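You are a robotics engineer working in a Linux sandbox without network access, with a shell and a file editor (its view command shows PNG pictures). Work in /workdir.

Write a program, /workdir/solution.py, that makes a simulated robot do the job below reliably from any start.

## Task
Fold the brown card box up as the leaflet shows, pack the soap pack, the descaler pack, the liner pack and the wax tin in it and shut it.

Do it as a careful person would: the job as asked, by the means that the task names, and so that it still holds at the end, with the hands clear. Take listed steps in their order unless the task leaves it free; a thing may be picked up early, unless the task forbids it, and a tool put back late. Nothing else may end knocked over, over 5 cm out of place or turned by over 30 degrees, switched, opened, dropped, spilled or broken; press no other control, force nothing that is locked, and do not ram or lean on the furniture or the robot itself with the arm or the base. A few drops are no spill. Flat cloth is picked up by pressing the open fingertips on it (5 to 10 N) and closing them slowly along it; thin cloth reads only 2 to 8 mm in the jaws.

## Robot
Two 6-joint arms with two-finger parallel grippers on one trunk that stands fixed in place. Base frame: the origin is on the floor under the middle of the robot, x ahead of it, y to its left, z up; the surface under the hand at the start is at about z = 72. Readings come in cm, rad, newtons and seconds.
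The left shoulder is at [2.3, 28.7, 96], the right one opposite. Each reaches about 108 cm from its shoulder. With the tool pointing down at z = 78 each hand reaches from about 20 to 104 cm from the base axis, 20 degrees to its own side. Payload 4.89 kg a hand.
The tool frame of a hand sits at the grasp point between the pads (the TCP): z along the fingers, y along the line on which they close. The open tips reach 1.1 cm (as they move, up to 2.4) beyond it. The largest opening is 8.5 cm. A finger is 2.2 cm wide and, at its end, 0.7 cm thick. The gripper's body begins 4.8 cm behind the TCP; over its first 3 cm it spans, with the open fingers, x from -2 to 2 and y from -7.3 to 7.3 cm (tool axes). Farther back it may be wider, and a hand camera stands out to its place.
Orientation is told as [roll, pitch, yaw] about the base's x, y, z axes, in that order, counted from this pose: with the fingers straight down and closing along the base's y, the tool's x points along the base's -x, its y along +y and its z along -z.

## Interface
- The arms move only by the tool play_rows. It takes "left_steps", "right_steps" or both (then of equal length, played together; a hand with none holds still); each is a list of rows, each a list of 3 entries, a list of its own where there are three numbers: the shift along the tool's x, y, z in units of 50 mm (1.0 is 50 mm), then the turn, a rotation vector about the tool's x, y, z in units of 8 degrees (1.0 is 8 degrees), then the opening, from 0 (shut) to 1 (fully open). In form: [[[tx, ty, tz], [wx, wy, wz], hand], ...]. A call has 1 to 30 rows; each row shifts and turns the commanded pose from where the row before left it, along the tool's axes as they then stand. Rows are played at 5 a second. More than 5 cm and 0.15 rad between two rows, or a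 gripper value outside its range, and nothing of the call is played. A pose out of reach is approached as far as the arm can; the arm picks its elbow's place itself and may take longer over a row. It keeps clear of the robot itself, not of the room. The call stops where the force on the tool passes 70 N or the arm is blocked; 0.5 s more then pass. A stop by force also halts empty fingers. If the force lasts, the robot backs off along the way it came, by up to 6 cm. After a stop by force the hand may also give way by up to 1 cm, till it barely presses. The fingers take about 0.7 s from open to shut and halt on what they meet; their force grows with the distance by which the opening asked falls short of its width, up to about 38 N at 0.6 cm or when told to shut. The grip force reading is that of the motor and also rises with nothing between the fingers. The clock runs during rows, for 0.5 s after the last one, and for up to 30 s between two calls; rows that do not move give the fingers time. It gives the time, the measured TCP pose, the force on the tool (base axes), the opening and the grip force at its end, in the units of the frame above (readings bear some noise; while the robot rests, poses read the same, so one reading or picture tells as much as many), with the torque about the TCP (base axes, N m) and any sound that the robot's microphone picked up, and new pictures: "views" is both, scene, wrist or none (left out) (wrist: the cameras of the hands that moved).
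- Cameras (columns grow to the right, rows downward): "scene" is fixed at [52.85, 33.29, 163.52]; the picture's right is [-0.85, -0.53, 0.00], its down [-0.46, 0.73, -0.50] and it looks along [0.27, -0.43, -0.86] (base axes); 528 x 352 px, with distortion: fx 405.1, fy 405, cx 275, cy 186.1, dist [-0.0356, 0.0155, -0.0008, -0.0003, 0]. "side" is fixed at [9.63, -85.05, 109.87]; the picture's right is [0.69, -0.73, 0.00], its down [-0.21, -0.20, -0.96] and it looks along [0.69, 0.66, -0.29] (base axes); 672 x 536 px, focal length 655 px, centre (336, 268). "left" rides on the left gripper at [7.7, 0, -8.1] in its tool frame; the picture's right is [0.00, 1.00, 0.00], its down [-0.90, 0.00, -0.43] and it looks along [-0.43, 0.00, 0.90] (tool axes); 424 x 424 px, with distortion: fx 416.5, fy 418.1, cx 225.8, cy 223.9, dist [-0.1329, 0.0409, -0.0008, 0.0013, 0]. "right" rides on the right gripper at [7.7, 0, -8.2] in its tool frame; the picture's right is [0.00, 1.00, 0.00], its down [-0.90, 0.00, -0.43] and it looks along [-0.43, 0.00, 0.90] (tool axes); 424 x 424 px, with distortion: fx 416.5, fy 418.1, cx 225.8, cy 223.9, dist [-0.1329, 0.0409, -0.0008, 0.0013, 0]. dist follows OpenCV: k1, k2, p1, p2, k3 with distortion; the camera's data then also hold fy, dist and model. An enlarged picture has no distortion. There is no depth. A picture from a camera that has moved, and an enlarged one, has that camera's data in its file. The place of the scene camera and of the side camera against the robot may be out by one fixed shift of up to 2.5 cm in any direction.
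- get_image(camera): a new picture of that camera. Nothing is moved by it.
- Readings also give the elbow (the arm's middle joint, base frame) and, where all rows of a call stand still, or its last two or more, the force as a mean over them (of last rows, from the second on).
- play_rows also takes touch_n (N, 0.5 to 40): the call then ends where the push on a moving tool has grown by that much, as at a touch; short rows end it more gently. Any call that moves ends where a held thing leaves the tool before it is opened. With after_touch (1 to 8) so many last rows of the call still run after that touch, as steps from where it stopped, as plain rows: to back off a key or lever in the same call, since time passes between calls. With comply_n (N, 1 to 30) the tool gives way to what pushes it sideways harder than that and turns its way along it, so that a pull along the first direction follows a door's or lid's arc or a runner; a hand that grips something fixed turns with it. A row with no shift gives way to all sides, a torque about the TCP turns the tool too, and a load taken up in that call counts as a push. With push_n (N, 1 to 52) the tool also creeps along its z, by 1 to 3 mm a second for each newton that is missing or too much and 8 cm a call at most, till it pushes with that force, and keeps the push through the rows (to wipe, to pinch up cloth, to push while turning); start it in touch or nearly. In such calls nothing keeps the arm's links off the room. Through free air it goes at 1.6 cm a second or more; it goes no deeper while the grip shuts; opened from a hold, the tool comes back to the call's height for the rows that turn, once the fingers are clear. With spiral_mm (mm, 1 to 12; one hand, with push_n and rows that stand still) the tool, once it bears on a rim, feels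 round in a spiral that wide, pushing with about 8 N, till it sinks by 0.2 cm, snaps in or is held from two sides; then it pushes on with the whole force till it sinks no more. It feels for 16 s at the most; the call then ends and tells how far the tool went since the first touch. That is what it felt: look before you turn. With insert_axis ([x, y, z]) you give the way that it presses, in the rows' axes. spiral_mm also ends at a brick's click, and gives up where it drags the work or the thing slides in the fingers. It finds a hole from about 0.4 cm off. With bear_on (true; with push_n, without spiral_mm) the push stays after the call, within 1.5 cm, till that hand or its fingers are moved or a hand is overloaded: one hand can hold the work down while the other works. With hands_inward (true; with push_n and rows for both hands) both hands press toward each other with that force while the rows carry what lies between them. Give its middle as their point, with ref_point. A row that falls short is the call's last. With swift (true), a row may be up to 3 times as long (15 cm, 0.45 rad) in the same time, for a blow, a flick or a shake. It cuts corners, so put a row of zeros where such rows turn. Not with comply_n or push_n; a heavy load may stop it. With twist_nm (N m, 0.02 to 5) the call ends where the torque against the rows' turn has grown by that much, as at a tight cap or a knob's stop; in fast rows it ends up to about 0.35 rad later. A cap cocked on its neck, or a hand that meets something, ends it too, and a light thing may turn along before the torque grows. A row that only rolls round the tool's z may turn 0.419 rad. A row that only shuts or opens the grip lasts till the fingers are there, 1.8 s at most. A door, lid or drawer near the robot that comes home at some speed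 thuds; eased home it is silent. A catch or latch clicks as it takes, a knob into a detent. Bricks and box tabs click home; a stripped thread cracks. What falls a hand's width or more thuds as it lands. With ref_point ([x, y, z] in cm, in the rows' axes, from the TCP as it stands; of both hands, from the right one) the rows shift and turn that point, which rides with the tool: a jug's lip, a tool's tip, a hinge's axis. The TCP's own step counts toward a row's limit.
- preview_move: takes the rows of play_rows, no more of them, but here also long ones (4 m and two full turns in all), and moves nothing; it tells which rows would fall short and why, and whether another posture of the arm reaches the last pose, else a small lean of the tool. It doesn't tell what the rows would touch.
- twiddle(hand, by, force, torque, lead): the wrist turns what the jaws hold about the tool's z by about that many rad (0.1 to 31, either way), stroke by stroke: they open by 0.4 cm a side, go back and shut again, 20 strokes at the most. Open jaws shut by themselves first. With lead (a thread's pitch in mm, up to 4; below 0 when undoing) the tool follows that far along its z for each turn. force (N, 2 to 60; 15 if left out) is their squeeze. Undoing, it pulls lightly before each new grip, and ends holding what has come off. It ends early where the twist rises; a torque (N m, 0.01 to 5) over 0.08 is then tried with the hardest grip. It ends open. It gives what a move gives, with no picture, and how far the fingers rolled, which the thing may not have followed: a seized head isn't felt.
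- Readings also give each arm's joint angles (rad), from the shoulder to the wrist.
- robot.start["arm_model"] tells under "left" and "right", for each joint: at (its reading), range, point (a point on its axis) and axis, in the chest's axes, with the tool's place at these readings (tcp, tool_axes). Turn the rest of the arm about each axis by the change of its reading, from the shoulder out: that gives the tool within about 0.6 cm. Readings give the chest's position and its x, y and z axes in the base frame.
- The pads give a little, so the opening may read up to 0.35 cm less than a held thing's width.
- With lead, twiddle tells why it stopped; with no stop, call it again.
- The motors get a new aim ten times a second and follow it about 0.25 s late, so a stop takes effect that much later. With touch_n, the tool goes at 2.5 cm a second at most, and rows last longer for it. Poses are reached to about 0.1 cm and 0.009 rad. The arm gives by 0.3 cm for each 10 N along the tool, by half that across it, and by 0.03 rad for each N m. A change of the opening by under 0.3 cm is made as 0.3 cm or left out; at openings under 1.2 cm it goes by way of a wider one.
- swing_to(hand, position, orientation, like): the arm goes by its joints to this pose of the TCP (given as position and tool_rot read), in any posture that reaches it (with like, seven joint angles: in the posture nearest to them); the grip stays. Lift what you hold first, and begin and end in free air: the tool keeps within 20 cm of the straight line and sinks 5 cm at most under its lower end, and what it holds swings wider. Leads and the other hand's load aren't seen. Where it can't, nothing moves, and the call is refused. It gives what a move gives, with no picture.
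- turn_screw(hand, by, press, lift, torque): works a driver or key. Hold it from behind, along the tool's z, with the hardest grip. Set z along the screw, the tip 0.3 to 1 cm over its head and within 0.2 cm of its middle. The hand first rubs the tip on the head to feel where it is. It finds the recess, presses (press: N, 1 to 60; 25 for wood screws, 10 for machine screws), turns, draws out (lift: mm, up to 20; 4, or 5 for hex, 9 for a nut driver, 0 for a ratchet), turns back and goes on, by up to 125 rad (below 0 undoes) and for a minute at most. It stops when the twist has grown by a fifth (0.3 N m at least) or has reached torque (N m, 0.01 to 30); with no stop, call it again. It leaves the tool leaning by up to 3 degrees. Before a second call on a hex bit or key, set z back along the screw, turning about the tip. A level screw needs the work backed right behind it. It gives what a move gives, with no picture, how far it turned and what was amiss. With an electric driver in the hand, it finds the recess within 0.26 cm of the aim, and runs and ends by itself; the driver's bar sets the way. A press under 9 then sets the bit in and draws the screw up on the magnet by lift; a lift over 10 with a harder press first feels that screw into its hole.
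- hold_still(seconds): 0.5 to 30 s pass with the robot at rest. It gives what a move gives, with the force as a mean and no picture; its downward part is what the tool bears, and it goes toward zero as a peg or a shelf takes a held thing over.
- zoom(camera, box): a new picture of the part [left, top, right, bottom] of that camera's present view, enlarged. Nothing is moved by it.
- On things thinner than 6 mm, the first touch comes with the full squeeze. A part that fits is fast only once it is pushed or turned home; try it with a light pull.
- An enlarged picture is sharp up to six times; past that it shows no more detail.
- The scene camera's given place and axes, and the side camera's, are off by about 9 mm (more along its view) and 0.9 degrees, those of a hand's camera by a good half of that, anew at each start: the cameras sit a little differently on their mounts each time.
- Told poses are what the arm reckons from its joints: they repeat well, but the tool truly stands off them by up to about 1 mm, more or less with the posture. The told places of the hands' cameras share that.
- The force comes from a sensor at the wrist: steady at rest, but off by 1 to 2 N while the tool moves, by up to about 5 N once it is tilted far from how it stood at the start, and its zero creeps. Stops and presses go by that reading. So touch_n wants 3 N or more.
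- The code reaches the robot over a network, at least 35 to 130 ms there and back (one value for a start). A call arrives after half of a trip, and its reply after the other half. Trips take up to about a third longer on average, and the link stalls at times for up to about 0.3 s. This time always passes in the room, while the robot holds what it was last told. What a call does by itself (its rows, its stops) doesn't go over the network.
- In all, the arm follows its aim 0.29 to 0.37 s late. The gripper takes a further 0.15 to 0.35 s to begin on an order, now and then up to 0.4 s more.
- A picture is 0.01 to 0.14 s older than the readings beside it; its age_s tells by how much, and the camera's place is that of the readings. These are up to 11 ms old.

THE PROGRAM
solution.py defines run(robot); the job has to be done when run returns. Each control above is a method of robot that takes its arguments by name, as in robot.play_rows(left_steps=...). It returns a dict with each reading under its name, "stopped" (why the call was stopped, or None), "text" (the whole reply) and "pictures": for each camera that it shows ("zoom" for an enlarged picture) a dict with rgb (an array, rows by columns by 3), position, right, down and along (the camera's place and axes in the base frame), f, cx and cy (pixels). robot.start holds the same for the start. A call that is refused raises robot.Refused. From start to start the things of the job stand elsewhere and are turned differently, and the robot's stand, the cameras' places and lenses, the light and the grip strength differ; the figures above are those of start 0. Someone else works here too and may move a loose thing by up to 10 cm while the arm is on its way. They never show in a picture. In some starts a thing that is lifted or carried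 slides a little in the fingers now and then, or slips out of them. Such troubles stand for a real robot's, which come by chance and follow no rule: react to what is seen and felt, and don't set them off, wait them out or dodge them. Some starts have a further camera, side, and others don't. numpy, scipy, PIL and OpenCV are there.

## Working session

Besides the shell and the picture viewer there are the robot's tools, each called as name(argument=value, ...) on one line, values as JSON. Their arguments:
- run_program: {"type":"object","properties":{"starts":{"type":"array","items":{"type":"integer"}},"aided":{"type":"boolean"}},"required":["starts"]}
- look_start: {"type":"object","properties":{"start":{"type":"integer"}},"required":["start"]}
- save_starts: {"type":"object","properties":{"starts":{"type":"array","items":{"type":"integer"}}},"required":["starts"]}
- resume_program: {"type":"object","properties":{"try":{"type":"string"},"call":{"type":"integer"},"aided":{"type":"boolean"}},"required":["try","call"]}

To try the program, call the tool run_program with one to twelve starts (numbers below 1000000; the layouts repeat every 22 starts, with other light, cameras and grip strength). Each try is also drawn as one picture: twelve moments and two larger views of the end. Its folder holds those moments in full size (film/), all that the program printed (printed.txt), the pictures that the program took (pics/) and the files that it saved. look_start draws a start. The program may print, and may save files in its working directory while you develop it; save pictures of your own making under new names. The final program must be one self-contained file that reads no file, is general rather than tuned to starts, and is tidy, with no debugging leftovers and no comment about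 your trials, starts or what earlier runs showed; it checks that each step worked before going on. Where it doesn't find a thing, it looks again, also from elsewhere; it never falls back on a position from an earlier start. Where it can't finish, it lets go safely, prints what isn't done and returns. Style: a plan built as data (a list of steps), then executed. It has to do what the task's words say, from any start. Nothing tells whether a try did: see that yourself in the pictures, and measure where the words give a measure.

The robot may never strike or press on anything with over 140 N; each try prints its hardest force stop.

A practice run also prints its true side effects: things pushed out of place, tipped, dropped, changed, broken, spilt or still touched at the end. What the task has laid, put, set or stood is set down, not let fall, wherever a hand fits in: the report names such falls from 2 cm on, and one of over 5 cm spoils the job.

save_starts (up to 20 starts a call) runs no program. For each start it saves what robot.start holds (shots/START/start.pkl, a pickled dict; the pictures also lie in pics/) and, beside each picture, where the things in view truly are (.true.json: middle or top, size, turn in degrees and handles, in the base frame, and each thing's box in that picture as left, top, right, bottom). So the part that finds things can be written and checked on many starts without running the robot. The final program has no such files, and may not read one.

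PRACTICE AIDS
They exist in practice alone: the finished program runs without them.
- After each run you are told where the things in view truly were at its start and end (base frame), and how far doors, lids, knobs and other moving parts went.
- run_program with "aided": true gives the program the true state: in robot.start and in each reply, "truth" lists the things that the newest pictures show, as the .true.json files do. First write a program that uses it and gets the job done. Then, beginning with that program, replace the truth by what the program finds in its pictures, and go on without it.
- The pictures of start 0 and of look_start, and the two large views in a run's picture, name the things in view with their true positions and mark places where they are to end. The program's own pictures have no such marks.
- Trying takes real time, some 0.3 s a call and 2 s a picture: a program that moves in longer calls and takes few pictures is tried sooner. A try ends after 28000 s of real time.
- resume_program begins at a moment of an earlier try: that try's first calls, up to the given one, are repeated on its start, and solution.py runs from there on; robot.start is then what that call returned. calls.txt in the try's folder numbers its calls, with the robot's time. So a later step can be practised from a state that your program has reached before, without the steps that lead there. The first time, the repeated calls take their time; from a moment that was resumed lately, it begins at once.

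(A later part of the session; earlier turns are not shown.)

```bash
cd /workdir && cat src/c_model.py src/d_eyes.py
```

```text
# ---------------------------------------------------------------- the things

CARD = 0.3
SIDE, WALL, LID = 8.4, 4.9, 15.8   # the base's half size, a wall's height and the lid's length, crease to crease
FRONT, BACK, RIGHT, LEFT = (0, -1), (0, 1), (1, 0), (-1, 0)
NAMED = {1: "right", -1: "left"}


def mirrored(half):
    return half + [(-u, v) for u, v in half]


def panel_table():
    """Per panel of the flat blank: its parent, the way it points, its crease's distance and its outline."""
    panels = {
        "base": (None, None, None, mirrored([(8.5, -8.4), (8.5, 8.4)])),
        "front wall": ("base", (0, -1), 8.4, mirrored([(8.6, -8.4), (8.6, -13.3)])),
        "wall top": ("front wall", (0, -1), 13.3, mirrored([(8.2, -13.3), (8.2, -13.95)])),
        "inner wall": ("wall top", (0, -1), 13.95, mirrored([(8.3, -13.95), (8.05, -18.7)])),
        "back wall": ("base", (0, 1), 8.4, mirrored([(8.6, 8.4), (8.6, 13.3)])),
        "lid": ("back wall", (0, 1), 13.3, mirrored([(8.2, 13.3), (8.2, 29.1)])),
        "flap": ("lid", (0, 1), 29.1, mirrored([(7.8, 29.1), (6.5, 33.1)])),
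    }
    wing = [(8.05, 13.7), (9.9, 14.7), (11.3, 16.5), (12.25, 18.5), (12.25, 26.8), (8.05, 28.5)]
    for s, name in NAMED.items():
        panels[name + " side"] = ("base", (s, 0), 8.4, [(s * u, v) for u in (8.4, 13.5) for v in (-8.02, 8.02)])
        panels[name + " wing"] = ("lid", (s, 0), 8.05, [(s * u, v) for u, v in wing])
        panels[name + " tab"] = ("inner wall", (0, -1), 18.7, [(s * u, v) for u in (2.95, 6.45) for v in (-18.7, -19)])
        for end, e, far in (("back", 1, 13.67), ("front", -1, 14.04)):
            ear = [(8.8, 8.02), (13.32, 8.02), (13.32, far - 2), (12.3, far), (8.8, far)]
            panels[f"{name} {end} ear"] = (name + " side", (0, e), 8.02, [(s * u, e * v) for u, v in ear])
    return panels


def prism(outline, height):
    return np.array([(u, v, z) for u, v in outline for z in (0.0, height)])


PANELS = panel_table()
SLABS = {name: prism(panel[3], CARD) for name, panel in PANELS.items()}


def frame_of(state):
    return Frame(state["x"], state["y"], state["yaw"])


def box_parts(state):
    """The corners of every panel, for the box's place (x, y, yaw) and its creases' angles."""
    frame = frame_of(state)
    placed = {"base": (frame.axes, frame.origin)}
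    for name, (parent, way, distance, _) in PANELS.items():
        if parent:
            R, t = placed[parent]
            crease = vec(way[0] * distance, way[1] * distance, CARD / 2)
            bend = turn((way[1], -way[0], 0), state[name])
            placed[name] = R @ bend, t + R @ (crease - bend @ crease)
    return [SLABS[name] @ R.T + t for name, (R, t) in placed.items()]


class Item(namedtuple("Item", "name size tint spot grip_yaw")):
    """A thing to pack: its size, its colour against the table, its place in the box and the
    direction there, from u, in which the fingers close on it. A round thing is as long as wide."""

    @property
    def round(self):
        return self.size[0] == self.size[1]

    def parts(self, state):
        length, width, height = self.size
        if self.round:
            outline = [(width / 2 * cos(a), width / 2 * sin(a)) for a in range(0, 360, 20)]
        else:
            outline = mirrored([(length / 2, -width / 2), (length / 2, width / 2)])
        return [frame_of(state).to_world(prism(outline, height)) + UP * state.get("z", 0)]

    def distance(self, state, points):
        """How far these points lie outside it, seen from above."""
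        beyond = abs(frame_of(state).to_local(points)[..., :2]) - np.divide(self.size[:2], 2)
        return np.linalg.norm(np.maximum(beyond, 0), axis=-1)


ITEMS = (
    Item("wax tin", (5.4, 5.4, 1.9), (0.9, 0.0), (3.1, 4.0), 0),
    Item("descaler pack", (6.6, 4.2, 1.9), (0.42, -1.1), (-3.4, 3.4), 90),
    Item("soap pack", (6.8, 4.5, 2.0), (-1.1, 0.55), (3.2, -2.9), 0),
    Item("liner pack", (7.0, 4.4, 2.0), (0.12, 1.4), (-3.2, -2.8), 0),
)


# ---------------------------------------------------------------- eyes

BROWN = vec(0.145, 0.20)   # the card's colour against the table's, as log(R/G) and log(G/B)
MOUNT_SPREAD = vec(0.4, 0.4, 0.4, 0.008, 0.008, 0.008)


def table_grid(step, height=0.0):
    x, y = np.meshgrid(np.arange(15, 125, step), np.arange(-85, 65, step), indexing="ij")
    return np.stack([x, y, np.full(x.shape, TABLE + height)], axis=-1)


def stamp(outlines, size):
    """A picture that is 1 within these convex outlines of (row, column) points."""
    picture = np.zeros(size, np.float32)
    for outline in outlines:
        cv2.fillConvexPoly(picture, cv2.convexHull(np.int32(outline[:, ::-1] * 16)), 1, shift=4)
    return picture


def brownness(colour):
    """0 on the table and 1 on the card; NaN on other colours."""
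    along = colour[..., :2] @ BROWN / (BROWN @ BROWN)
    across = colour[..., :2] @ unit((BROWN[1], -BROWN[0]))
    return np.where((along > -0.4) & (along < 2.2) & (abs(across) < 0.1), along, np.nan)


def card_evidence(colour):
    """1 on the card, -1 on the table and 0 on other colours."""
    return np.nan_to_num(np.clip(2 * brownness(colour) - 1, -1, 1))


def foreignness(profiles):
    """Along lines that start outside a thing: 0 on table and card, 1 on other colours and on white."""
    tint, light = profiles[..., :2], profiles[..., 2]
    along = np.clip(tint @ BROWN / (BROWN @ BROWN), -0.15, 1.4)
    coloured = np.linalg.norm(tint - along[..., None] * BROWN, axis=-1) / 0.15 - 0.3
    white = (light - light[:, :3].mean(axis=1, keepdims=True)) / 0.25 - 0.3
    return np.maximum.accumulate(np.clip(np.maximum(coloured, white), 0, 1), axis=1)


class View:
    """A picture of a hand's camera, as log(R/G), log(G/B) and log(G), with the fingers blanked out.
    Places in it are (x/z, y/z) in the camera's axes."""

    def __init__(self, hand, picture, pose):
        self.hand, self.picture = hand, picture
        self.position = vec(*picture["position"])
        self.axes = Rotation.from_matrix([picture[k] for k in ("right", "down", "along")]).as_matrix()
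        light = np.log(cv2.GaussianBlur(np.float32(picture["rgb"]), (0, 0), 0.8) + 4)
        self.colour = np.dstack([light[..., :2] - light[..., 1:], light[..., 1]])
        for side in (1, -1):
            finger = [(x, side * (pose.gap / 2 + y), z) for x in (-1.6, 1.6)
                      for z, wide in ((tip_reach(pose.gap) + 0.3, 1.8), (-3, 3)) for y in (-0.5, wide)]
            outline = self.pixels(self.project(finger @ pose.R.T + pose.p, np.zeros(6)))
            self.colour[stamp([outline.T], light.shape[:2]) > 0] = np.nan

    def project(self, points, mount):
        local = ((points - self.position) @ self.axes.T - mount[:3]) @ Rotation.from_rotvec(mount[3:]).as_matrix()
        return local[..., :2] / np.maximum(local[..., 2:], 1.0)

    def pixels(self, places):
        x, y = np.moveaxis(np.clip(places, -1, 1), -1, 0)
        k1, k2, p1, p2, k3 = self.picture["dist"]
        r2 = x * x + y * y
        scale = 1 + r2 * (k1 + r2 * (k2 + r2 * k3))
        column = self.picture["cx"] + self.picture["f"] * (x * scale + 2 * p1 * x * y + p2 * (r2 + 2 * x * x))
        row = self.picture["cy"] + self.picture["fy"] * (y * scale + p1 * (r2 + 2 * y * y) + 2 * p2 * x * y)
        return np.array([row, column]) - 0.5

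    def sample(self, places):
        """The colour at these places; NaN outside the picture."""
        pixels = self.pixels(places)
        return np.stack([ndimage.map_coordinates(self.colour[..., k], pixels, order=1, cval=np.nan)
                         for k in range(3)], axis=-1)


Marks = namedtuple("Marks", "start end share normal found asked")


class Eyes:
    """Fits outlines of convex parts to the pictures of the hands' cameras."""

    def __init__(self):
        self.mount = {hand: np.zeros(6) for hand in HANDS}
        self.table = {}

    def learn_table(self, views):
        """The commonest colour in each camera's pictures is the table's."""
        for hand in {view.hand for view in views}:
            tints = np.concatenate([v.colour[::3, ::3, :2].reshape(-1, 2) for v in views if v.hand == hand])
            edges = np.arange(-0.3, 0.7, 0.01)
            counts = ndimage.gaussian_filter(np.histogram2d(*tints.T, bins=[edges, edges])[0], 2)
            self.table[hand] = vec(*edges[list(np.unravel_index(counts.argmax(), counts.shape))] + 0.005, 0)

    def colour_at(self, view, points):
        return view.sample(view.project(points, self.mount[view.hand])) - self.table[view.hand]

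    def marks(self, view, parts, signal, window):
        """Points along the parts' common outline, and where the picture shows it near each of them."""
        corners = view.project(np.concatenate(parts), self.mount[view.hand])
        pixel, reach = 1 / view.picture["f"], window / view.picture["f"]
        firsts = np.cumsum([0] + [len(part) for part in parts])
        hulls = [a + cv2.convexHull(np.float32(corners[a:b] / pixel), returnPoints=False)[:, 0]
                 for a, b in zip(firsts, firsts[1:])]
        start, end = np.concatenate(hulls), np.concatenate([np.roll(hull, -1) for hull in hulls])
        along = corners[end] - corners[start]
        length = np.linalg.norm(along, axis=1) + 1e-9
        normals = along[:, ::-1] * (1, -1) / length[:, None]
        offsets = np.sum(normals * corners[start], axis=1)
        hull_starts = np.cumsum([0] + [len(hull) for hull in hulls[:-1]])

        def covered(places):
            return (np.maximum.reduceat(places @ normals.T - offsets, hull_starts, axis=-1) < 0).any(axis=-1)

        counts = np.minimum(np.round(length / (4 * pixel)), 80).astype(int)
        edge = np.repeat(np.arange(len(start)), counts)
        share = np.concatenate([(np.arange(n) + 0.5) / max(n, 1) for n in counts])[:, None]
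        solid = np.concatenate(parts)
        place = view.project(solid[start[edge]] * (1 - share) + solid[end[edge]] * share, self.mount[view.hand])
        normal = normals[edge]
        keep = covered(place - reach * normal) & (abs(place) < 0.6).all(axis=1)
        for out in (0.3 * pixel, reach / 2, reach):
            keep &= ~covered(place + out * normal)
        edge, share, place, normal = edge[keep], share[keep], place[keep], normal[keep]
        steps = np.linspace(reach, -reach, 4 * window + 1)
        colour = view.sample(place[:, None] + steps[:, None] * normal[:, None]) - self.table[view.hand]
        level, seen = signal(colour), np.isfinite(colour).all(axis=(1, 2))
        outer, inner = level[:, :3].mean(axis=1), level[:, -3:].mean(axis=1)
        good = seen & (inner > 0.6) & (outer < 0.4) & (inner - outer > 0.5)
        filled = (level[good] - (inner + outer)[good, None] / 2) * 2 / (inner - outer)[good, None] + 0.5
        shift = (np.clip(np.nan_to_num(filled, nan=1), 0, 1).mean(axis=1) - 0.5) * len(steps) * (steps[0] - steps[1])
        return Marks(start[edge[good]], end[edge[good]], share[good], normal[good],
                     place[good] + shift[:, None] * normal[good], seen.sum())

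    def fit(self, shape, state, spread, views, signal, windows=(16, 8, 5, 4), calibrate=()):
        """Adjust the entries of `state` named in `spread`, and the mounts of the hands in `calibrate`,
        till the shape's outline lies on the pictures. Gives the new state and the share that fits."""
        names, guess = list(spread), vec(*(state[name] for name in spread))
        scale = np.concatenate([list(spread.values())] + [MOUNT_SPREAD] * len(calibrate))

        def unpack(x):
            values = x * scale
            mounts = {**self.mount, **dict(zip(calibrate, values[len(names):].reshape(-1, 6)))}
            return {**state, **dict(zip(names, guess + values[:len(names)]))}, mounts

        def errors(x, marks):
            trial, mounts = unpack(x)
            solid, pixels = np.concatenate(shape(trial)), []
            for view, m in zip(views, marks):
                place = view.project(solid[m.start] * (1 - m.share) + solid[m.end] * m.share, mounts[view.hand])
                pixels.append(np.sum((place - m.found) * m.normal, axis=1) * view.picture["f"])
            return np.concatenate(pixels + [x])

        x = np.concatenate([np.zeros(len(names))] + [self.mount[hand] / MOUNT_SPREAD for hand in calibrate])
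        for window in windows:
            marks = [self.marks(view, shape(unpack(x)[0]), signal, window) for view in views]
            x = least_squares(errors, x, args=(marks,), loss="cauchy", f_scale=window / 4, max_nfev=12).x
            self.mount = unpack(x)[1]
        close = np.sum(abs(errors(x, marks)[:-len(x)]) < 2)
        return unpack(x)[0], close / max(sum(m.asked for m in marks), 20)

    def search_box(self, state, views):
        """The place on the whole table where the box's footprint matches best."""
        grid = table_grid(1.0)
        seen = np.float32(np.clip(sum(card_evidence(self.colour_at(view, grid)) for view in views), -1, 1))
        found = []
        for yaw in range(-180, 180, 3):
            parts = box_parts({**state, "x": 37, "y": 37, "yaw": yaw})
            score = cv2.filter2D(seen, -1, stamp([p[:, :2] for p in parts], (75, 75)), borderType=cv2.BORDER_CONSTANT)
            found.append((score.max(), *grid.reshape(-1, 3)[score.argmax(), :2], yaw))
        return {**state, **dict(zip(("x", "y", "yaw"), max(found)[1:]))}

    def search_angle(self, state, name, angles, views):
        """Which of these angles of a crease matches the pictures best; in doubt, the one it has."""
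        places = (np.stack(np.mgrid[:424, :424], axis=-1) - 212) / 400
        seen = [card_evidence(view.sample(places) - self.table[view.hand]) for view in views]

        def match(angle):
            parts = box_parts({**state, name: angle})
            shapes = ([view.project(p, self.mount[view.hand]) * 400 + 212 for p in parts] for view in views)
            return sum(np.sum(s * stamp(shape, s.shape)) for s, shape in zip(seen, shapes)) - 3 * abs(angle - state[name])

        return max([state[name], *angles], key=match)

    def find_item(self, item, views, least=0.55):
        """The item's place (x, y, yaw), or None."""
        grid, colour = table_grid(0.4, item.size[2] - 0.5), unit(item.tint)
        tried, found = [], []
        for view in views:
            tint = np.nan_to_num(self.colour_at(view, grid)[..., :2])
            labels, count = ndimage.label(tint @ colour > np.maximum(0.45, 0.93 * np.linalg.norm(tint, axis=-1)),
                                          np.ones((3, 3)))
            areas = np.bincount(labels.ravel()) * 0.4 ** 2
            for label in np.flatnonzero((areas > 3) & (areas < 55)):
                middle, sides, yaw = cv2.minAreaRect(np.float32(grid[labels == label][:, :2]))
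                if any(np.hypot(*np.subtract(middle, other)) < 0.6 for other in tried):
                    continue
                tried.append(middle)
                guess = dict(x=middle[0], y=middle[1], yaw=yaw + 90 * (sides[1] > sides[0]))
                spread = dict(x=1.5, y=1.5) if item.round else dict(x=1.5, y=1.5, yaw=15)
                found.append(self.fit(item.parts, guess, spread, views, foreignness, (11, 8, 6, 5)))
        place, share = max(found, key=lambda result: result[1], default=(None, 0))
        return place if share > least else None


class Room:
    """Where the table begins, and how far each place over it lies from things that are not the job's.
    A place is free if bare table is seen through it in any picture."""

    LAYER = 5.0

    def __init__(self, eyes, views, own_parts):
        grid = table_grid(1.0)
        self.corner = grid[0, 0, :2]
        bare = [self.bare_table(eyes.colour_at(view, grid)) for view in views]
        own = stamp([part[:, :2] - self.corner for part in own_parts], grid.shape[:2]) > 0
        free = np.any(bare, axis=0) | ndimage.binary_dilation(own, iterations=3)
        ahead = abs(grid[0, :, 1] + 18) < 28
        first = 1 + np.max(np.flatnonzero(free[:55, ahead].mean(axis=1) < 0.75), initial=0)
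        self.edge = grid[first, 0, 0] - 1.3
        free[5:first + 2] = True
        labels = ndimage.label(~free)[0]
        free |= (np.bincount(labels.ravel()) < 7)[labels]
        layers = [ndimage.distance_transform_edt(free)]
        for height in self.LAYER * np.arange(1, 6):
            for view, seen in zip(views, bare):
                eye = view.position - UP * TABLE
                behind = eye + (grid - UP * TABLE - eye) * eye[2] / (eye[2] - height)
                free |= ndimage.map_coordinates(seen, np.moveaxis(behind[..., :2] - self.corner, -1, 0), order=0)
            layers.append(ndimage.distance_transform_edt(free))
        self.distance = np.array(layers + [np.full(free.shape, 50.0)])

    @staticmethod
    def bare_table(colour):
        """The wide, even stretches of the table's colour."""
        level = colour[..., :2] @ BROWN / (BROWN @ BROWN)
        even = (abs(level) < 0.5) & (abs(colour[..., :2] @ unit((BROWN[1], -BROWN[0]))) < 0.08)
        for axis in (0, 1):
            even &= abs(np.diff(colour[..., 2], axis=axis, prepend=np.nan)) < 0.15
            even &= abs(np.diff(level, axis=axis, prepend=np.nan)) < 0.25
        labels, count = ndimage.label(ndimage.binary_opening(even, np.ones((2, 2))))
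        wide = [k for k in range(1, count + 1) if np.sum(labels == k) > 200 and np.median(level[labels == k]) > -0.25]
        return np.isin(labels, wide)

    def clearance(self, points):
        x, y, z = np.moveaxis(np.asarray(points) - (*self.corner, TABLE), -1, 0)
        return ndimage.map_coordinates(self.distance, [z // self.LAYER, x, y], order=1, mode="nearest")
```

```bash
cd /workdir && cat src/e_layout.py src/f_work.py
```

```text
# ---------------------------------------------------------------- where to work

WORK_YAW = 180.0   # the front wall toward the left hand and the lid toward the right one
MIDDLE = (0, 7, 0)
BLANK = np.array([(u, v, 0) for u in np.linspace(-13.5, 13.5, 10) for v in np.linspace(-19, 33, 18)
                  if abs(u) < 8.5 or -14.5 < v < 29])
FINGER_ROOM = np.concatenate([BLANK * (1.06, 1.02, 1), [(u, v, 0) for u in (-16.5, 16.5) for v in (-5, -2, 1, 21, 24)],
                              [(u, v, 0) for u in (-3, 0, 3) for v in (-24, -21.5, 36, 39)]])
WATCH = {"left": ((0, -12, 37), tool_axes(FRONT)), "right": ((0, 27, 37), tool_axes(BACK))}
EXTREMES = {   # the fingertips' places and the axes that ask the most of each arm's reach, or of room for its wrist
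    "left": [((-12.6, -8, 2), tool_axes(FRONT)), ((-4, 22.8, 6), tool_axes(LEFT, FRONT, 34)), WATCH["left"],
             ((8.2, -7.6, 5), tool_axes(FRONT, (1, -0.6), 30)), ((0, -13, 3), tool_axes(RIGHT, FRONT, 35)),
             ((0, -6, 6), tool_axes(RIGHT, FRONT, 54))],
    "right": [((-14.5, -3, 6), tool_axes(BACK)), ((-4, -7.3, 6), tool_axes(BACK, LEFT, 20)),
              ((14.5, 22.8, 0), tool_axes(BACK)), ((0, 35, 1.4), tool_axes(FRONT, BACK, 48))]}

Lift = namedtuple("Lift", "side pusher camera holder axes")
Slide = namedtuple("Slide", "hand camera path")
Grip = namedtuple("Grip", "hand axes width")


def other(hand):
    return HANDS[1 - HANDS.index(hand)]


def cloud(parts):
    """Points all over those parts that stand up from the table."""
    points = [part[0] + UP * 100 for part in parts[:1]]
    for part in parts:
        if part[:, 2].max() > TABLE + 1:
            for a, b in itertools.combinations(part[1::2], 2):
                points += list(np.linspace(a, b, 2 + int(np.linalg.norm(b - a) / 0.8)))
    return np.array(points)


def in_the_way(places, points):
    return [item for item, place in places.items() if item.distance(place, points).min() < 1.5]


def handle_pose(frame, side, camera, gap=0.0, height=1.5):
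    return frame.tip((side * SIDE, 0, height), tool_axes(camera))._replace(gap=gap)


def grip_pose(frame, grip, height, gap):
    return frame.tip((0, 0, height + 0.7 + 0.8 * abs(grip.axes[2, 0])), grip.axes, grip.width)._replace(gap=gap)


def wide(grip):
    return min(grip.width + 2.2, OPEN)


class Layout:
    """Chooses places, ways and holds that the arms reach and that keep clear of the room's things."""

    def __init__(self, reach, room):
        self.reach, self.room = reach, room

    def intrusion(self, hand, pose, wanted):
        """How far the arm comes nearer than `wanted` to the room's things; infinite if it does low down."""
        middles, radii = self.reach[hand].balls(pose)
        into = np.maximum(radii + wanted - self.room.clearance(middles - UP * radii[:, None]), 0)
        return np.inf if (into[middles[:, 2] - radii < TABLE + 3] > wanted / 2).any() else into.sum()

    def work_place(self, now, places):
        """A clear place near the robot where both hands reach all of the box."""
        options = []
        for x, y in itertools.product(self.room.edge + np.arange(15.7, 46, 1.5), range(-40, 10, 2)):
            frame = Frame(x, y, WORK_YAW)
            free = self.room.clearance(frame.to_world(BLANK))
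            if free.min() < 1.5:
                continue
            poses = {hand: [frame.tip(*extreme) for extreme in EXTREMES[hand]] for hand in HANDS}
            spare = min(self.reach[hand].margin(poses[hand]) for hand in HANDS)
            if spare > 1:
                cost = 3 * np.sum(np.maximum(5 - free, 0) ** 2) + 20 * max(3.5 - spare, 0) + 10 * x
                cost += 10 * sum(self.intrusion(hand, pose, 3) for hand in HANDS for pose in poses[hand])
                cost += 12 * len(in_the_way(places, frame.to_world(FINGER_ROOM)))
                options.append((cost + np.linalg.norm(frame.origin - now.origin), frame))
        require(options, "there is no free place where both hands reach the box")
        return min(options, key=lambda option: option[0])[1]

    def lift(self, frame, side):
        """How both hands can raise this side where the box lies, or None."""
        spot, options = frame.to_world((side * 15, 0, 0)), []
        if spot[0] < self.room.edge + 0.5 or self.room.clearance([spot])[0] < 2:
            return None
        for pusher, camera in itertools.product(HANDS, (FRONT, BACK)):
            holder = other(pusher)
            pushes = [frame.tip((side * u, 0, z), tool_axes(camera)) for u, z in ((15, 0), (15, 10), (7.5, 4))]
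            spare = self.reach[pusher].margin(pushes)
            if spare < 1:
                continue
            pushing = [self.reach[pusher].balls(pose) for pose in pushes]
            for bearing, tilt, roll in itertools.product(range(-90, 91, 30), (22, 30, 38), (-90, 90)):
                lean = yawed(bearing) @ (-side, 0, 0)
                axes = tool_axes(yawed(roll) @ lean, lean, tilt)
                holds = [frame.tip((-side * 4, 0, z), axes) for z in (0, 10)]
                apart = min(room_between(self.reach[holder].balls(holds[0]), balls) for balls in pushing)
                least = min(spare, self.reach[holder].margin(holds), 1 + apart)
                leftward = (holds[0].p - 24 * holds[0].R[:, 2] - pushes[2].p)[1] * (1 if holder == "left" else -1)
                if least > 1.5 and leftward > -3:
                    merit = min(least, 4) + min(leftward, 15) / 5 - tilt / 20 + (pusher == "right")
                    options.append((merit, Lift(side, pusher, camera, holder, axes)))
        return max(options, key=lambda option: option[0], default=(0, None))[1]

    def paths(self, start, goal, places):
        """Ways that shift the box, turn it about its middle and shift it on; the best first."""
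        a, b = (frame.to_world(MIDDLE)[:2] for frame in (start, goal))
        change, options = wrap(goal.yaw - start.yaw), []
        turns = [change, change - 360 * np.sign(change)] if abs(change) > 150 else [change]
        around = [(a + b) / 2 + offset for offset in itertools.product(range(-12, 13, 4), repeat=2)]
        for pivot, angle in itertools.product([a, b] + around, turns):
            knots, path = np.array([(*a, 0), (*pivot, 0), (*pivot, angle), (*b, angle)]), []
            for p, q in zip(knots, knots[1:]):
                count = 1 + int(max(np.linalg.norm((q - p)[:2]) / 2, abs(q - p)[2] / 4))
                for x, y, turned in np.linspace(p, q, count + 1)[1:]:
                    path.append(Frame(*(vec(x, y, 0) - yawed(start.yaw + turned) @ MIDDLE)[:2], start.yaw + turned))
            swept = np.concatenate([frame.to_world(BLANK) for frame in path])
            lying = self.room.clearance(start.to_world(BLANK)).min()
            if pivot[0] > self.room.edge + 10 and self.room.clearance(swept).min() > min(2.0, lying - 0.5):
                length = np.linalg.norm(pivot - a) + np.linalg.norm(pivot - b)
                options.append((25 * len(in_the_way(places, swept)) + length, path))
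        return [path for _, path in sorted(options, key=lambda option: option[0])]

    def slide(self, start, goal, places, sides):
        """A side out of `sides`, and how a hand can slide the box by it to the goal; or None."""
        for path in self.paths(start, goal, places):
            for side, hand, camera in itertools.product(sides, HANDS[::-1], (FRONT, BACK)):
                ends = [handle_pose(frame, side, camera, height=10) for frame in (start, goal)]
                if self.reach[hand].margin(ends + [handle_pose(frame, side, camera) for frame in path]) > 1.5:
                    return side, Slide(hand, camera, path)
        return None

    def drag(self, start, places):
        """A nearby place with a free way to it, where a side can be raised."""
        options = []
        for length, bearing in itertools.product((6, 10, 14, 18), range(90, 271, 15)):
            path = [Frame(*start.origin[:2] + k * vec(cos(bearing), sin(bearing)), start.yaw)
                    for k in range(2, length + 1, 2)]
            swept = np.concatenate([frame.to_world(BLANK) for frame in path])
            if self.room.clearance(swept).min() > 1 and path[-1].to_world(MIDDLE)[0] > self.room.edge + 10:
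                cost = 20 * len(in_the_way(places, swept)) + length + abs(bearing - 180) / 30
                options.append((cost, path[-2], path[-1]))
        for _, almost, goal in sorted(options, key=lambda option: option[0]):
            if any(self.lift(almost, side) and self.lift(goal, side) for side in NAMED):
                return goal
        raise Trouble("the box cannot be brought within reach of both hands")

    def awkwardness(self, hand, pose, obstacles):
        """What speaks against this pose of a hand: infinite if it is out of reach or hits something."""
        spare = self.reach[hand].margin([pose, raised(pose, 9)])
        if spare < 1:
            return np.inf
        middles, radii = self.reach[hand].balls(pose)
        free = np.min(cdist(middles, obstacles).min(axis=1) - radii)
        if free < 0 or (middles[:, 2] - radii)[radii > 2].min() < TABLE + 0.8:
            return np.inf
        return max(4 - spare, 0) + 4 * max(1 - free, 0) + 3 * self.intrusion(hand, pose, 1)

    def grips(self, item, place, obstacles):
        """The ways to take an item, each with its cost; the best first."""
        frame, options = frame_of(place), []
        for hand, bearing, tilt in itertools.product(HANDS, range(0, 360, 30 if item.round else 90), (0, 20, 32, 42)):
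            way, lengthwise = (cos(bearing), sin(bearing)), not item.round and bearing % 180 == 90
            grip = Grip(hand, tool_axes(way, way, tilt), item.size[0 if lengthwise else 1])
            pose = grip_pose(frame, grip, 0, wide(grip))
            roll = abs(self.reach[hand].posture(pose.p, pose.R)[2])
            cost = self.awkwardness(hand, pose, obstacles) + tilt / 6 + 4 * lengthwise + roll / 90 + (hand == "right")
            if cost < np.inf:
                options.append((cost, grip))
        return sorted(options, key=lambda option: option[0])

    def spare_spot(self, place, grip, keep_off, obstacles):
        """A free place to set an item down with this grip, best where an upright hand can take it again."""
        spots, origin = table_grid(2.0).reshape(-1, 3), frame_of(place).origin
        spots = spots[(spots[:, 0] > self.room.edge + 6) & (self.room.clearance(spots) > 6)]
        spots = spots[cdist(spots[:, :2], keep_off[:, :2]).min(axis=1) > 5.6]
        options = []
        for spot in spots:
            upright = max(reach.margin([Pose(spot + UP * 12, DOWN)]) for reach in self.reach.values())
            crowded = max(12 - self.room.clearance(np.linspace(origin, spot, 8)[2:]).min(), 0)
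            options.append((min(max(4 - upright, 0) * 4, 25) + np.linalg.norm(spot - origin) / 6 + 2 * crowded, spot))
        for _, spot in sorted(options, key=lambda option: option[0]):
            for offset in (0, 45, -45):
                bearing = heading(self.reach[grip.hand].shoulder - spot) + offset
                frame = Frame(*spot[:2], bearing - heading(grip.axes[:, 0]))
                if self.awkwardness(grip.hand, grip_pose(frame, grip, 0, wide(grip)), obstacles) < 4:
                    return frame
        return None


# ---------------------------------------------------------------- looking, holding and carrying

SCAN = ((50, 22, 32, -12), (60, 0, 32, -12), (60, 0, -5, -56), (50, 22, -5, -56))   # x, tilt and each hand's y
PARK = {"left": Pose(vec(42, 40, TABLE + 40), DOWN), "right": Pose(vec(42, -52, TABLE + 40), DOWN)}
PLACE = dict(x=1.5, y=1.5, yaw=4)
STIFFNESS = 21.0   # the push for each cm by which a hand is told to go into a thing
SQUEEZE = 0.3
ITEM_WINDOWS = (24, 14, 8, 6)


def near(a, b, length, angle):
    return np.linalg.norm(a.origin - b.origin) < length and abs(wrap(a.yaw - b.yaw)) < angle


class Work:
    """What is known of the things, and the ways to look at them, hold them and carry them."""

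    def __init__(self, robot):
        self.arms, self.eyes = Arms(robot), Eyes()
        self.box = dict.fromkeys(PANELS, 0.0)
        self.places, self.packed = {}, []
        self.layout = self.home = self.load = None

    @property
    def frame(self):
        return frame_of(self.box)

    @property
    def at_home(self):
        return self.home is not None and near(self.frame, self.home, 3, 10)

    @property
    def loose(self):
        return {item: place for item, place in self.places.items() if item not in self.packed}

    def obstacles(self, apart_from):
        others = [item.parts(place)[0] for item, place in self.places.items() if item != apart_from]
        return cloud(box_parts(self.box) + others)

    def look(self, *hands):
        return [View(hand, self.arms.call("get_image", camera=hand)["pictures"][hand], self.arms.pose(hand))
                for hand in hands]

    def scan(self):
        """Pictures of the whole table."""
        views = []
        for x, tilt, *ys in SCAN:
            axes = tool_axes((-1, 0), (1, 0), tilt)
            self.arms.travel({hand: Pose(vec(x, y, TABLE + 48), axes, OPEN) for hand, y in zip(HANDS, ys)})
            views += self.look(*HANDS)
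        return views

    def circle(self, hand):
        """Pictures of the box from three sides; they tell how the hand's camera sits on its mount."""
        middle, views = self.frame.to_world(MIDDLE), []
        for offset in (-100, 0, 100):
            way = yawed(heading(self.arms.reach[hand].shoulder - middle) + offset)[:, 0]
            pose = self.arms.nearest(hand, Pose(middle + 12 * way + 40 * UP, tool_axes(way), OPEN))
            self.arms.travel({hand: pose, other(hand): PARK[other(hand)]})
            views += self.look(hand)
        return views

    def lookout(self, hand, clear_of=None):
        """A pose from which the hand sees the box, out of the way of the other hand at `clear_of`."""
        outward = vec(0, 1 if hand == "left" else -1, 0)
        pose = Pose(self.frame.to_world(MIDDLE) + (-14, 0, 45) + 14 * outward, DOWN, OPEN)
        if self.at_home:
            pose = self.frame.tip(*WATCH[hand], OPEN)
        for length in range(0, 30, 4):
            tried = self.arms.nearest(hand, pose._replace(p=pose.p + length * outward))
            if not clear_of or min(room_between(self.arms.reach[hand].balls(tried), self.arms.reach[other(hand)].balls(q))
                                   for q in (clear_of, self.arms.above(other(hand), clear_of))) > 4:
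                break
        return tried

    def track(self, views, expected, calibrate=()):
        """Follow the box's place and creases in these pictures, above all the creases `expected`
        to have come to new angles. Tells whether the box was seen."""
        state = {**self.box, **expected}
        for search in (False, True):
            if search:
                state = self.eyes.search_box(state, views)
            state, _ = self.eyes.fit(box_parts, state, PLACE, views, brownness, (16, 8))
            for name in expected:
                state[name] = self.eyes.search_angle(state, name, range(-60, 121, 12), views)
            bent = {name: 6 for name in PANELS if name in expected or abs(state[name]) > 3}
            state, share = self.eyes.fit(box_parts, state, {**PLACE, **bent}, views, brownness, (10, 6, 4), calibrate)
            if share > 0.5:
                self.box = state
                return True
        return False

    def watch(self, expected=()):
        """Take the hands off the box and look at it; if it isn't there, look over the whole table."""
        self.arms.travel({hand: self.lookout(hand) for hand in HANDS})
        expected = dict(expected)
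        require(self.track(self.look(*HANDS), expected) or self.track(self.scan(), expected), "the box is not seen")

    def confirm(self, hand):
        """Make sure that the box still lies where it was last seen."""
        state, share = self.eyes.fit(box_parts, self.box, PLACE, self.look(hand), brownness, (12, 6))
        require(share > 0.3 and near(frame_of(state), self.frame, 0.8, 3), "the box has moved")

    def hold(self, hand, point, axes, force, lookout=None):
        """Press a shut hand down on this point of the box, while the other hand looks on."""
        touch = self.frame.tip(point + UP * (1.1 * abs(axes[2, 0]) + 0.65 * abs(axes[2, 1])), axes)
        self.arms.travel({hand: raised(touch, 1.2), other(hand): lookout or self.lookout(other(hand), touch)})
        self.confirm(other(hand))
        depth = force / STIFFNESS
        for _ in range(3):
            self.arms.go(hand, raised(touch, -depth), STILL, step=0.4)
            lack = force - self.arms.force(hand)[2]
            if abs(lack) < 4:
                return
            depth += lack / STIFFNESS
        raise Trouble("the hand does not come to bear on the box")

    def locate(self, item, hand):
        """Find an item again: from above where it was, else all over the table."""
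        origin = frame_of(self.places[item]).origin
        way = unit((self.arms.reach[hand].shoulder - origin) * (1, 1, 0))
        pose = self.arms.nearest(hand, Pose(origin + 11 * way + 32 * UP, tool_axes(way), OPEN))
        self.arms.travel({hand: pose, other(hand): PARK[other(hand)]})
        place = self.eyes.find_item(item, self.look(hand)) or self.eyes.find_item(item, self.scan())
        require(place, f"the {item.name} is not seen")
        self.places[item] = place

    def fit_item(self, item, state, hand, **spread):
        spread = dict(x=1, y=1, **spread) if item.round else dict(x=1, y=1, yaw=8, **spread)
        return self.eyes.fit(item.parts, state, spread, self.look(hand), foreignness, ITEM_WINDOWS)

    def take(self, item, choose):
        """Lift an item with the grip that `choose` gives for its place, after a look from close above.
        Tells whether there was such a grip."""
        for _ in range(4):
            place, grip = self.places[item], choose()
            if not grip:
                return False
            hand = grip.hand
            self.arms.travel({hand: grip_pose(frame_of(place), grip, 4, wide(grip)), other(hand): PARK[other(hand)]})
            seen, share = self.fit_item(item, place, hand)
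            if share > 0.5 and near(frame_of(seen), frame_of(place), 1.5, 15):
                break
            self.locate(item, hand)
        else:
            raise Trouble(f"the {item.name} does not lie where it was seen")
        self.places[item], frame = seen, frame_of(seen)
        touched = self.arms.go(hand, *(grip_pose(frame, grip, z, wide(grip)) for z in (3, 0)), touch_n=6, step=0.5)
        require(not touched, f"the fingers met something beside the {item.name}")
        self.load = item, grip
        self.arms.go(hand, Pose(gap=grip.width + 0.6, rows=4), Pose(gap=grip.width - SQUEEZE, rows=6))
        require(self.arms.gap(hand) > grip.width - SQUEEZE + 0.1, f"the fingers have missed the {item.name}")
        self.arms.go(hand, grip_pose(frame, grip, 3, grip.width - SQUEEZE), carrying=True)
        return True

    def put(self, goal, floor):
        """Carry the held item low to the goal, see how it sits in the fingers and set it down."""
        item, grip = self.load
        hand, start, gap = grip.hand, frame_of(self.places[item]), grip.width - SQUEEZE
        reach, walls = self.arms.reach[hand], cloud(box_parts(self.box))
        first, last = (reach.split(*grip_pose(frame, grip, 0, gap)[:2])[3] for frame in (start, goal))
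        count = 2 + int(np.linalg.norm(goal.origin - start.origin) / 3)
        frames = [Frame(*(start.origin + k * (goal.origin - start.origin))[:2], start.yaw + k * np.degrees(last - first))
                  for k in np.linspace(0, 1, count)]
        spots = np.array([frame.origin for frame in frames])
        heights = np.where(cdist(spots[:, :2], walls[:, :2]).min(axis=1) < 13, 6.6, 3)
        heights[1:-1][self.layout.room.clearance(spots[1:-1]) < 5] = 12
        self.arms.go(hand, *(grip_pose(f, grip, z, gap) for f, z in zip(frames, heights)), STILL, carrying=True, step=3.2)
        self.arms.settle(hand)
        wanted = dict(x=goal.origin[0], y=goal.origin[1], yaw=goal.yaw, z=heights[-1])
        seen, share = self.fit_item(item, wanted, hand, z=0.3)
        require(share > 0.4, f"the {item.name} is not in the fingers")
        aimed = Frame(*(2 * goal.origin - frame_of(seen).origin)[:2], goal.yaw)
        self.arms.go(hand, *(grip_pose(aimed, grip, z, gap) for z in (heights[-1], floor - 0.4)),
                     touch_n=4, step=0.4, carrying=True)
        self.places[item] = {**wanted, "z": floor}
        self.let_go()

    def let_go(self):
        """Open the fingers a little on the item that was set down, and rise from it."""
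        (_, grip), self.load = self.load, None
        aim = self.arms.aim[grip.hand]._replace(gap=grip.width + 0.6)
        self.arms.go(grip.hand, aim._replace(rows=6), raised(aim, 3)._replace(rows=3), raised(aim, 7))

    def withdraw(self):
        """After trouble: set down what is carried, open what pinches, and draw both hands back."""
        arms = self.arms
        if self.load:
            hand = self.load[1].hand
            aim = arms.aim[hand]
            arms.go(hand, raised(aim, TABLE + 0.3 + tip_reach(aim.gap) - aim.p[2]), touch_n=4, step=0.4)
            self.let_go()
        for hand in HANDS:
            aim, now = arms.aim[hand], arms.pose(hand)
            if now.p[2] < TABLE + 18:
                gap = min(now.gap + 4, OPEN) if now.gap > 0.15 else 0.0
                eased = now._replace(R=aim.R, gap=gap, rows=6)
                arms.go(hand, eased, Pose(eased.p - 7 * aim.R[:, 2]), step=1.5)
```

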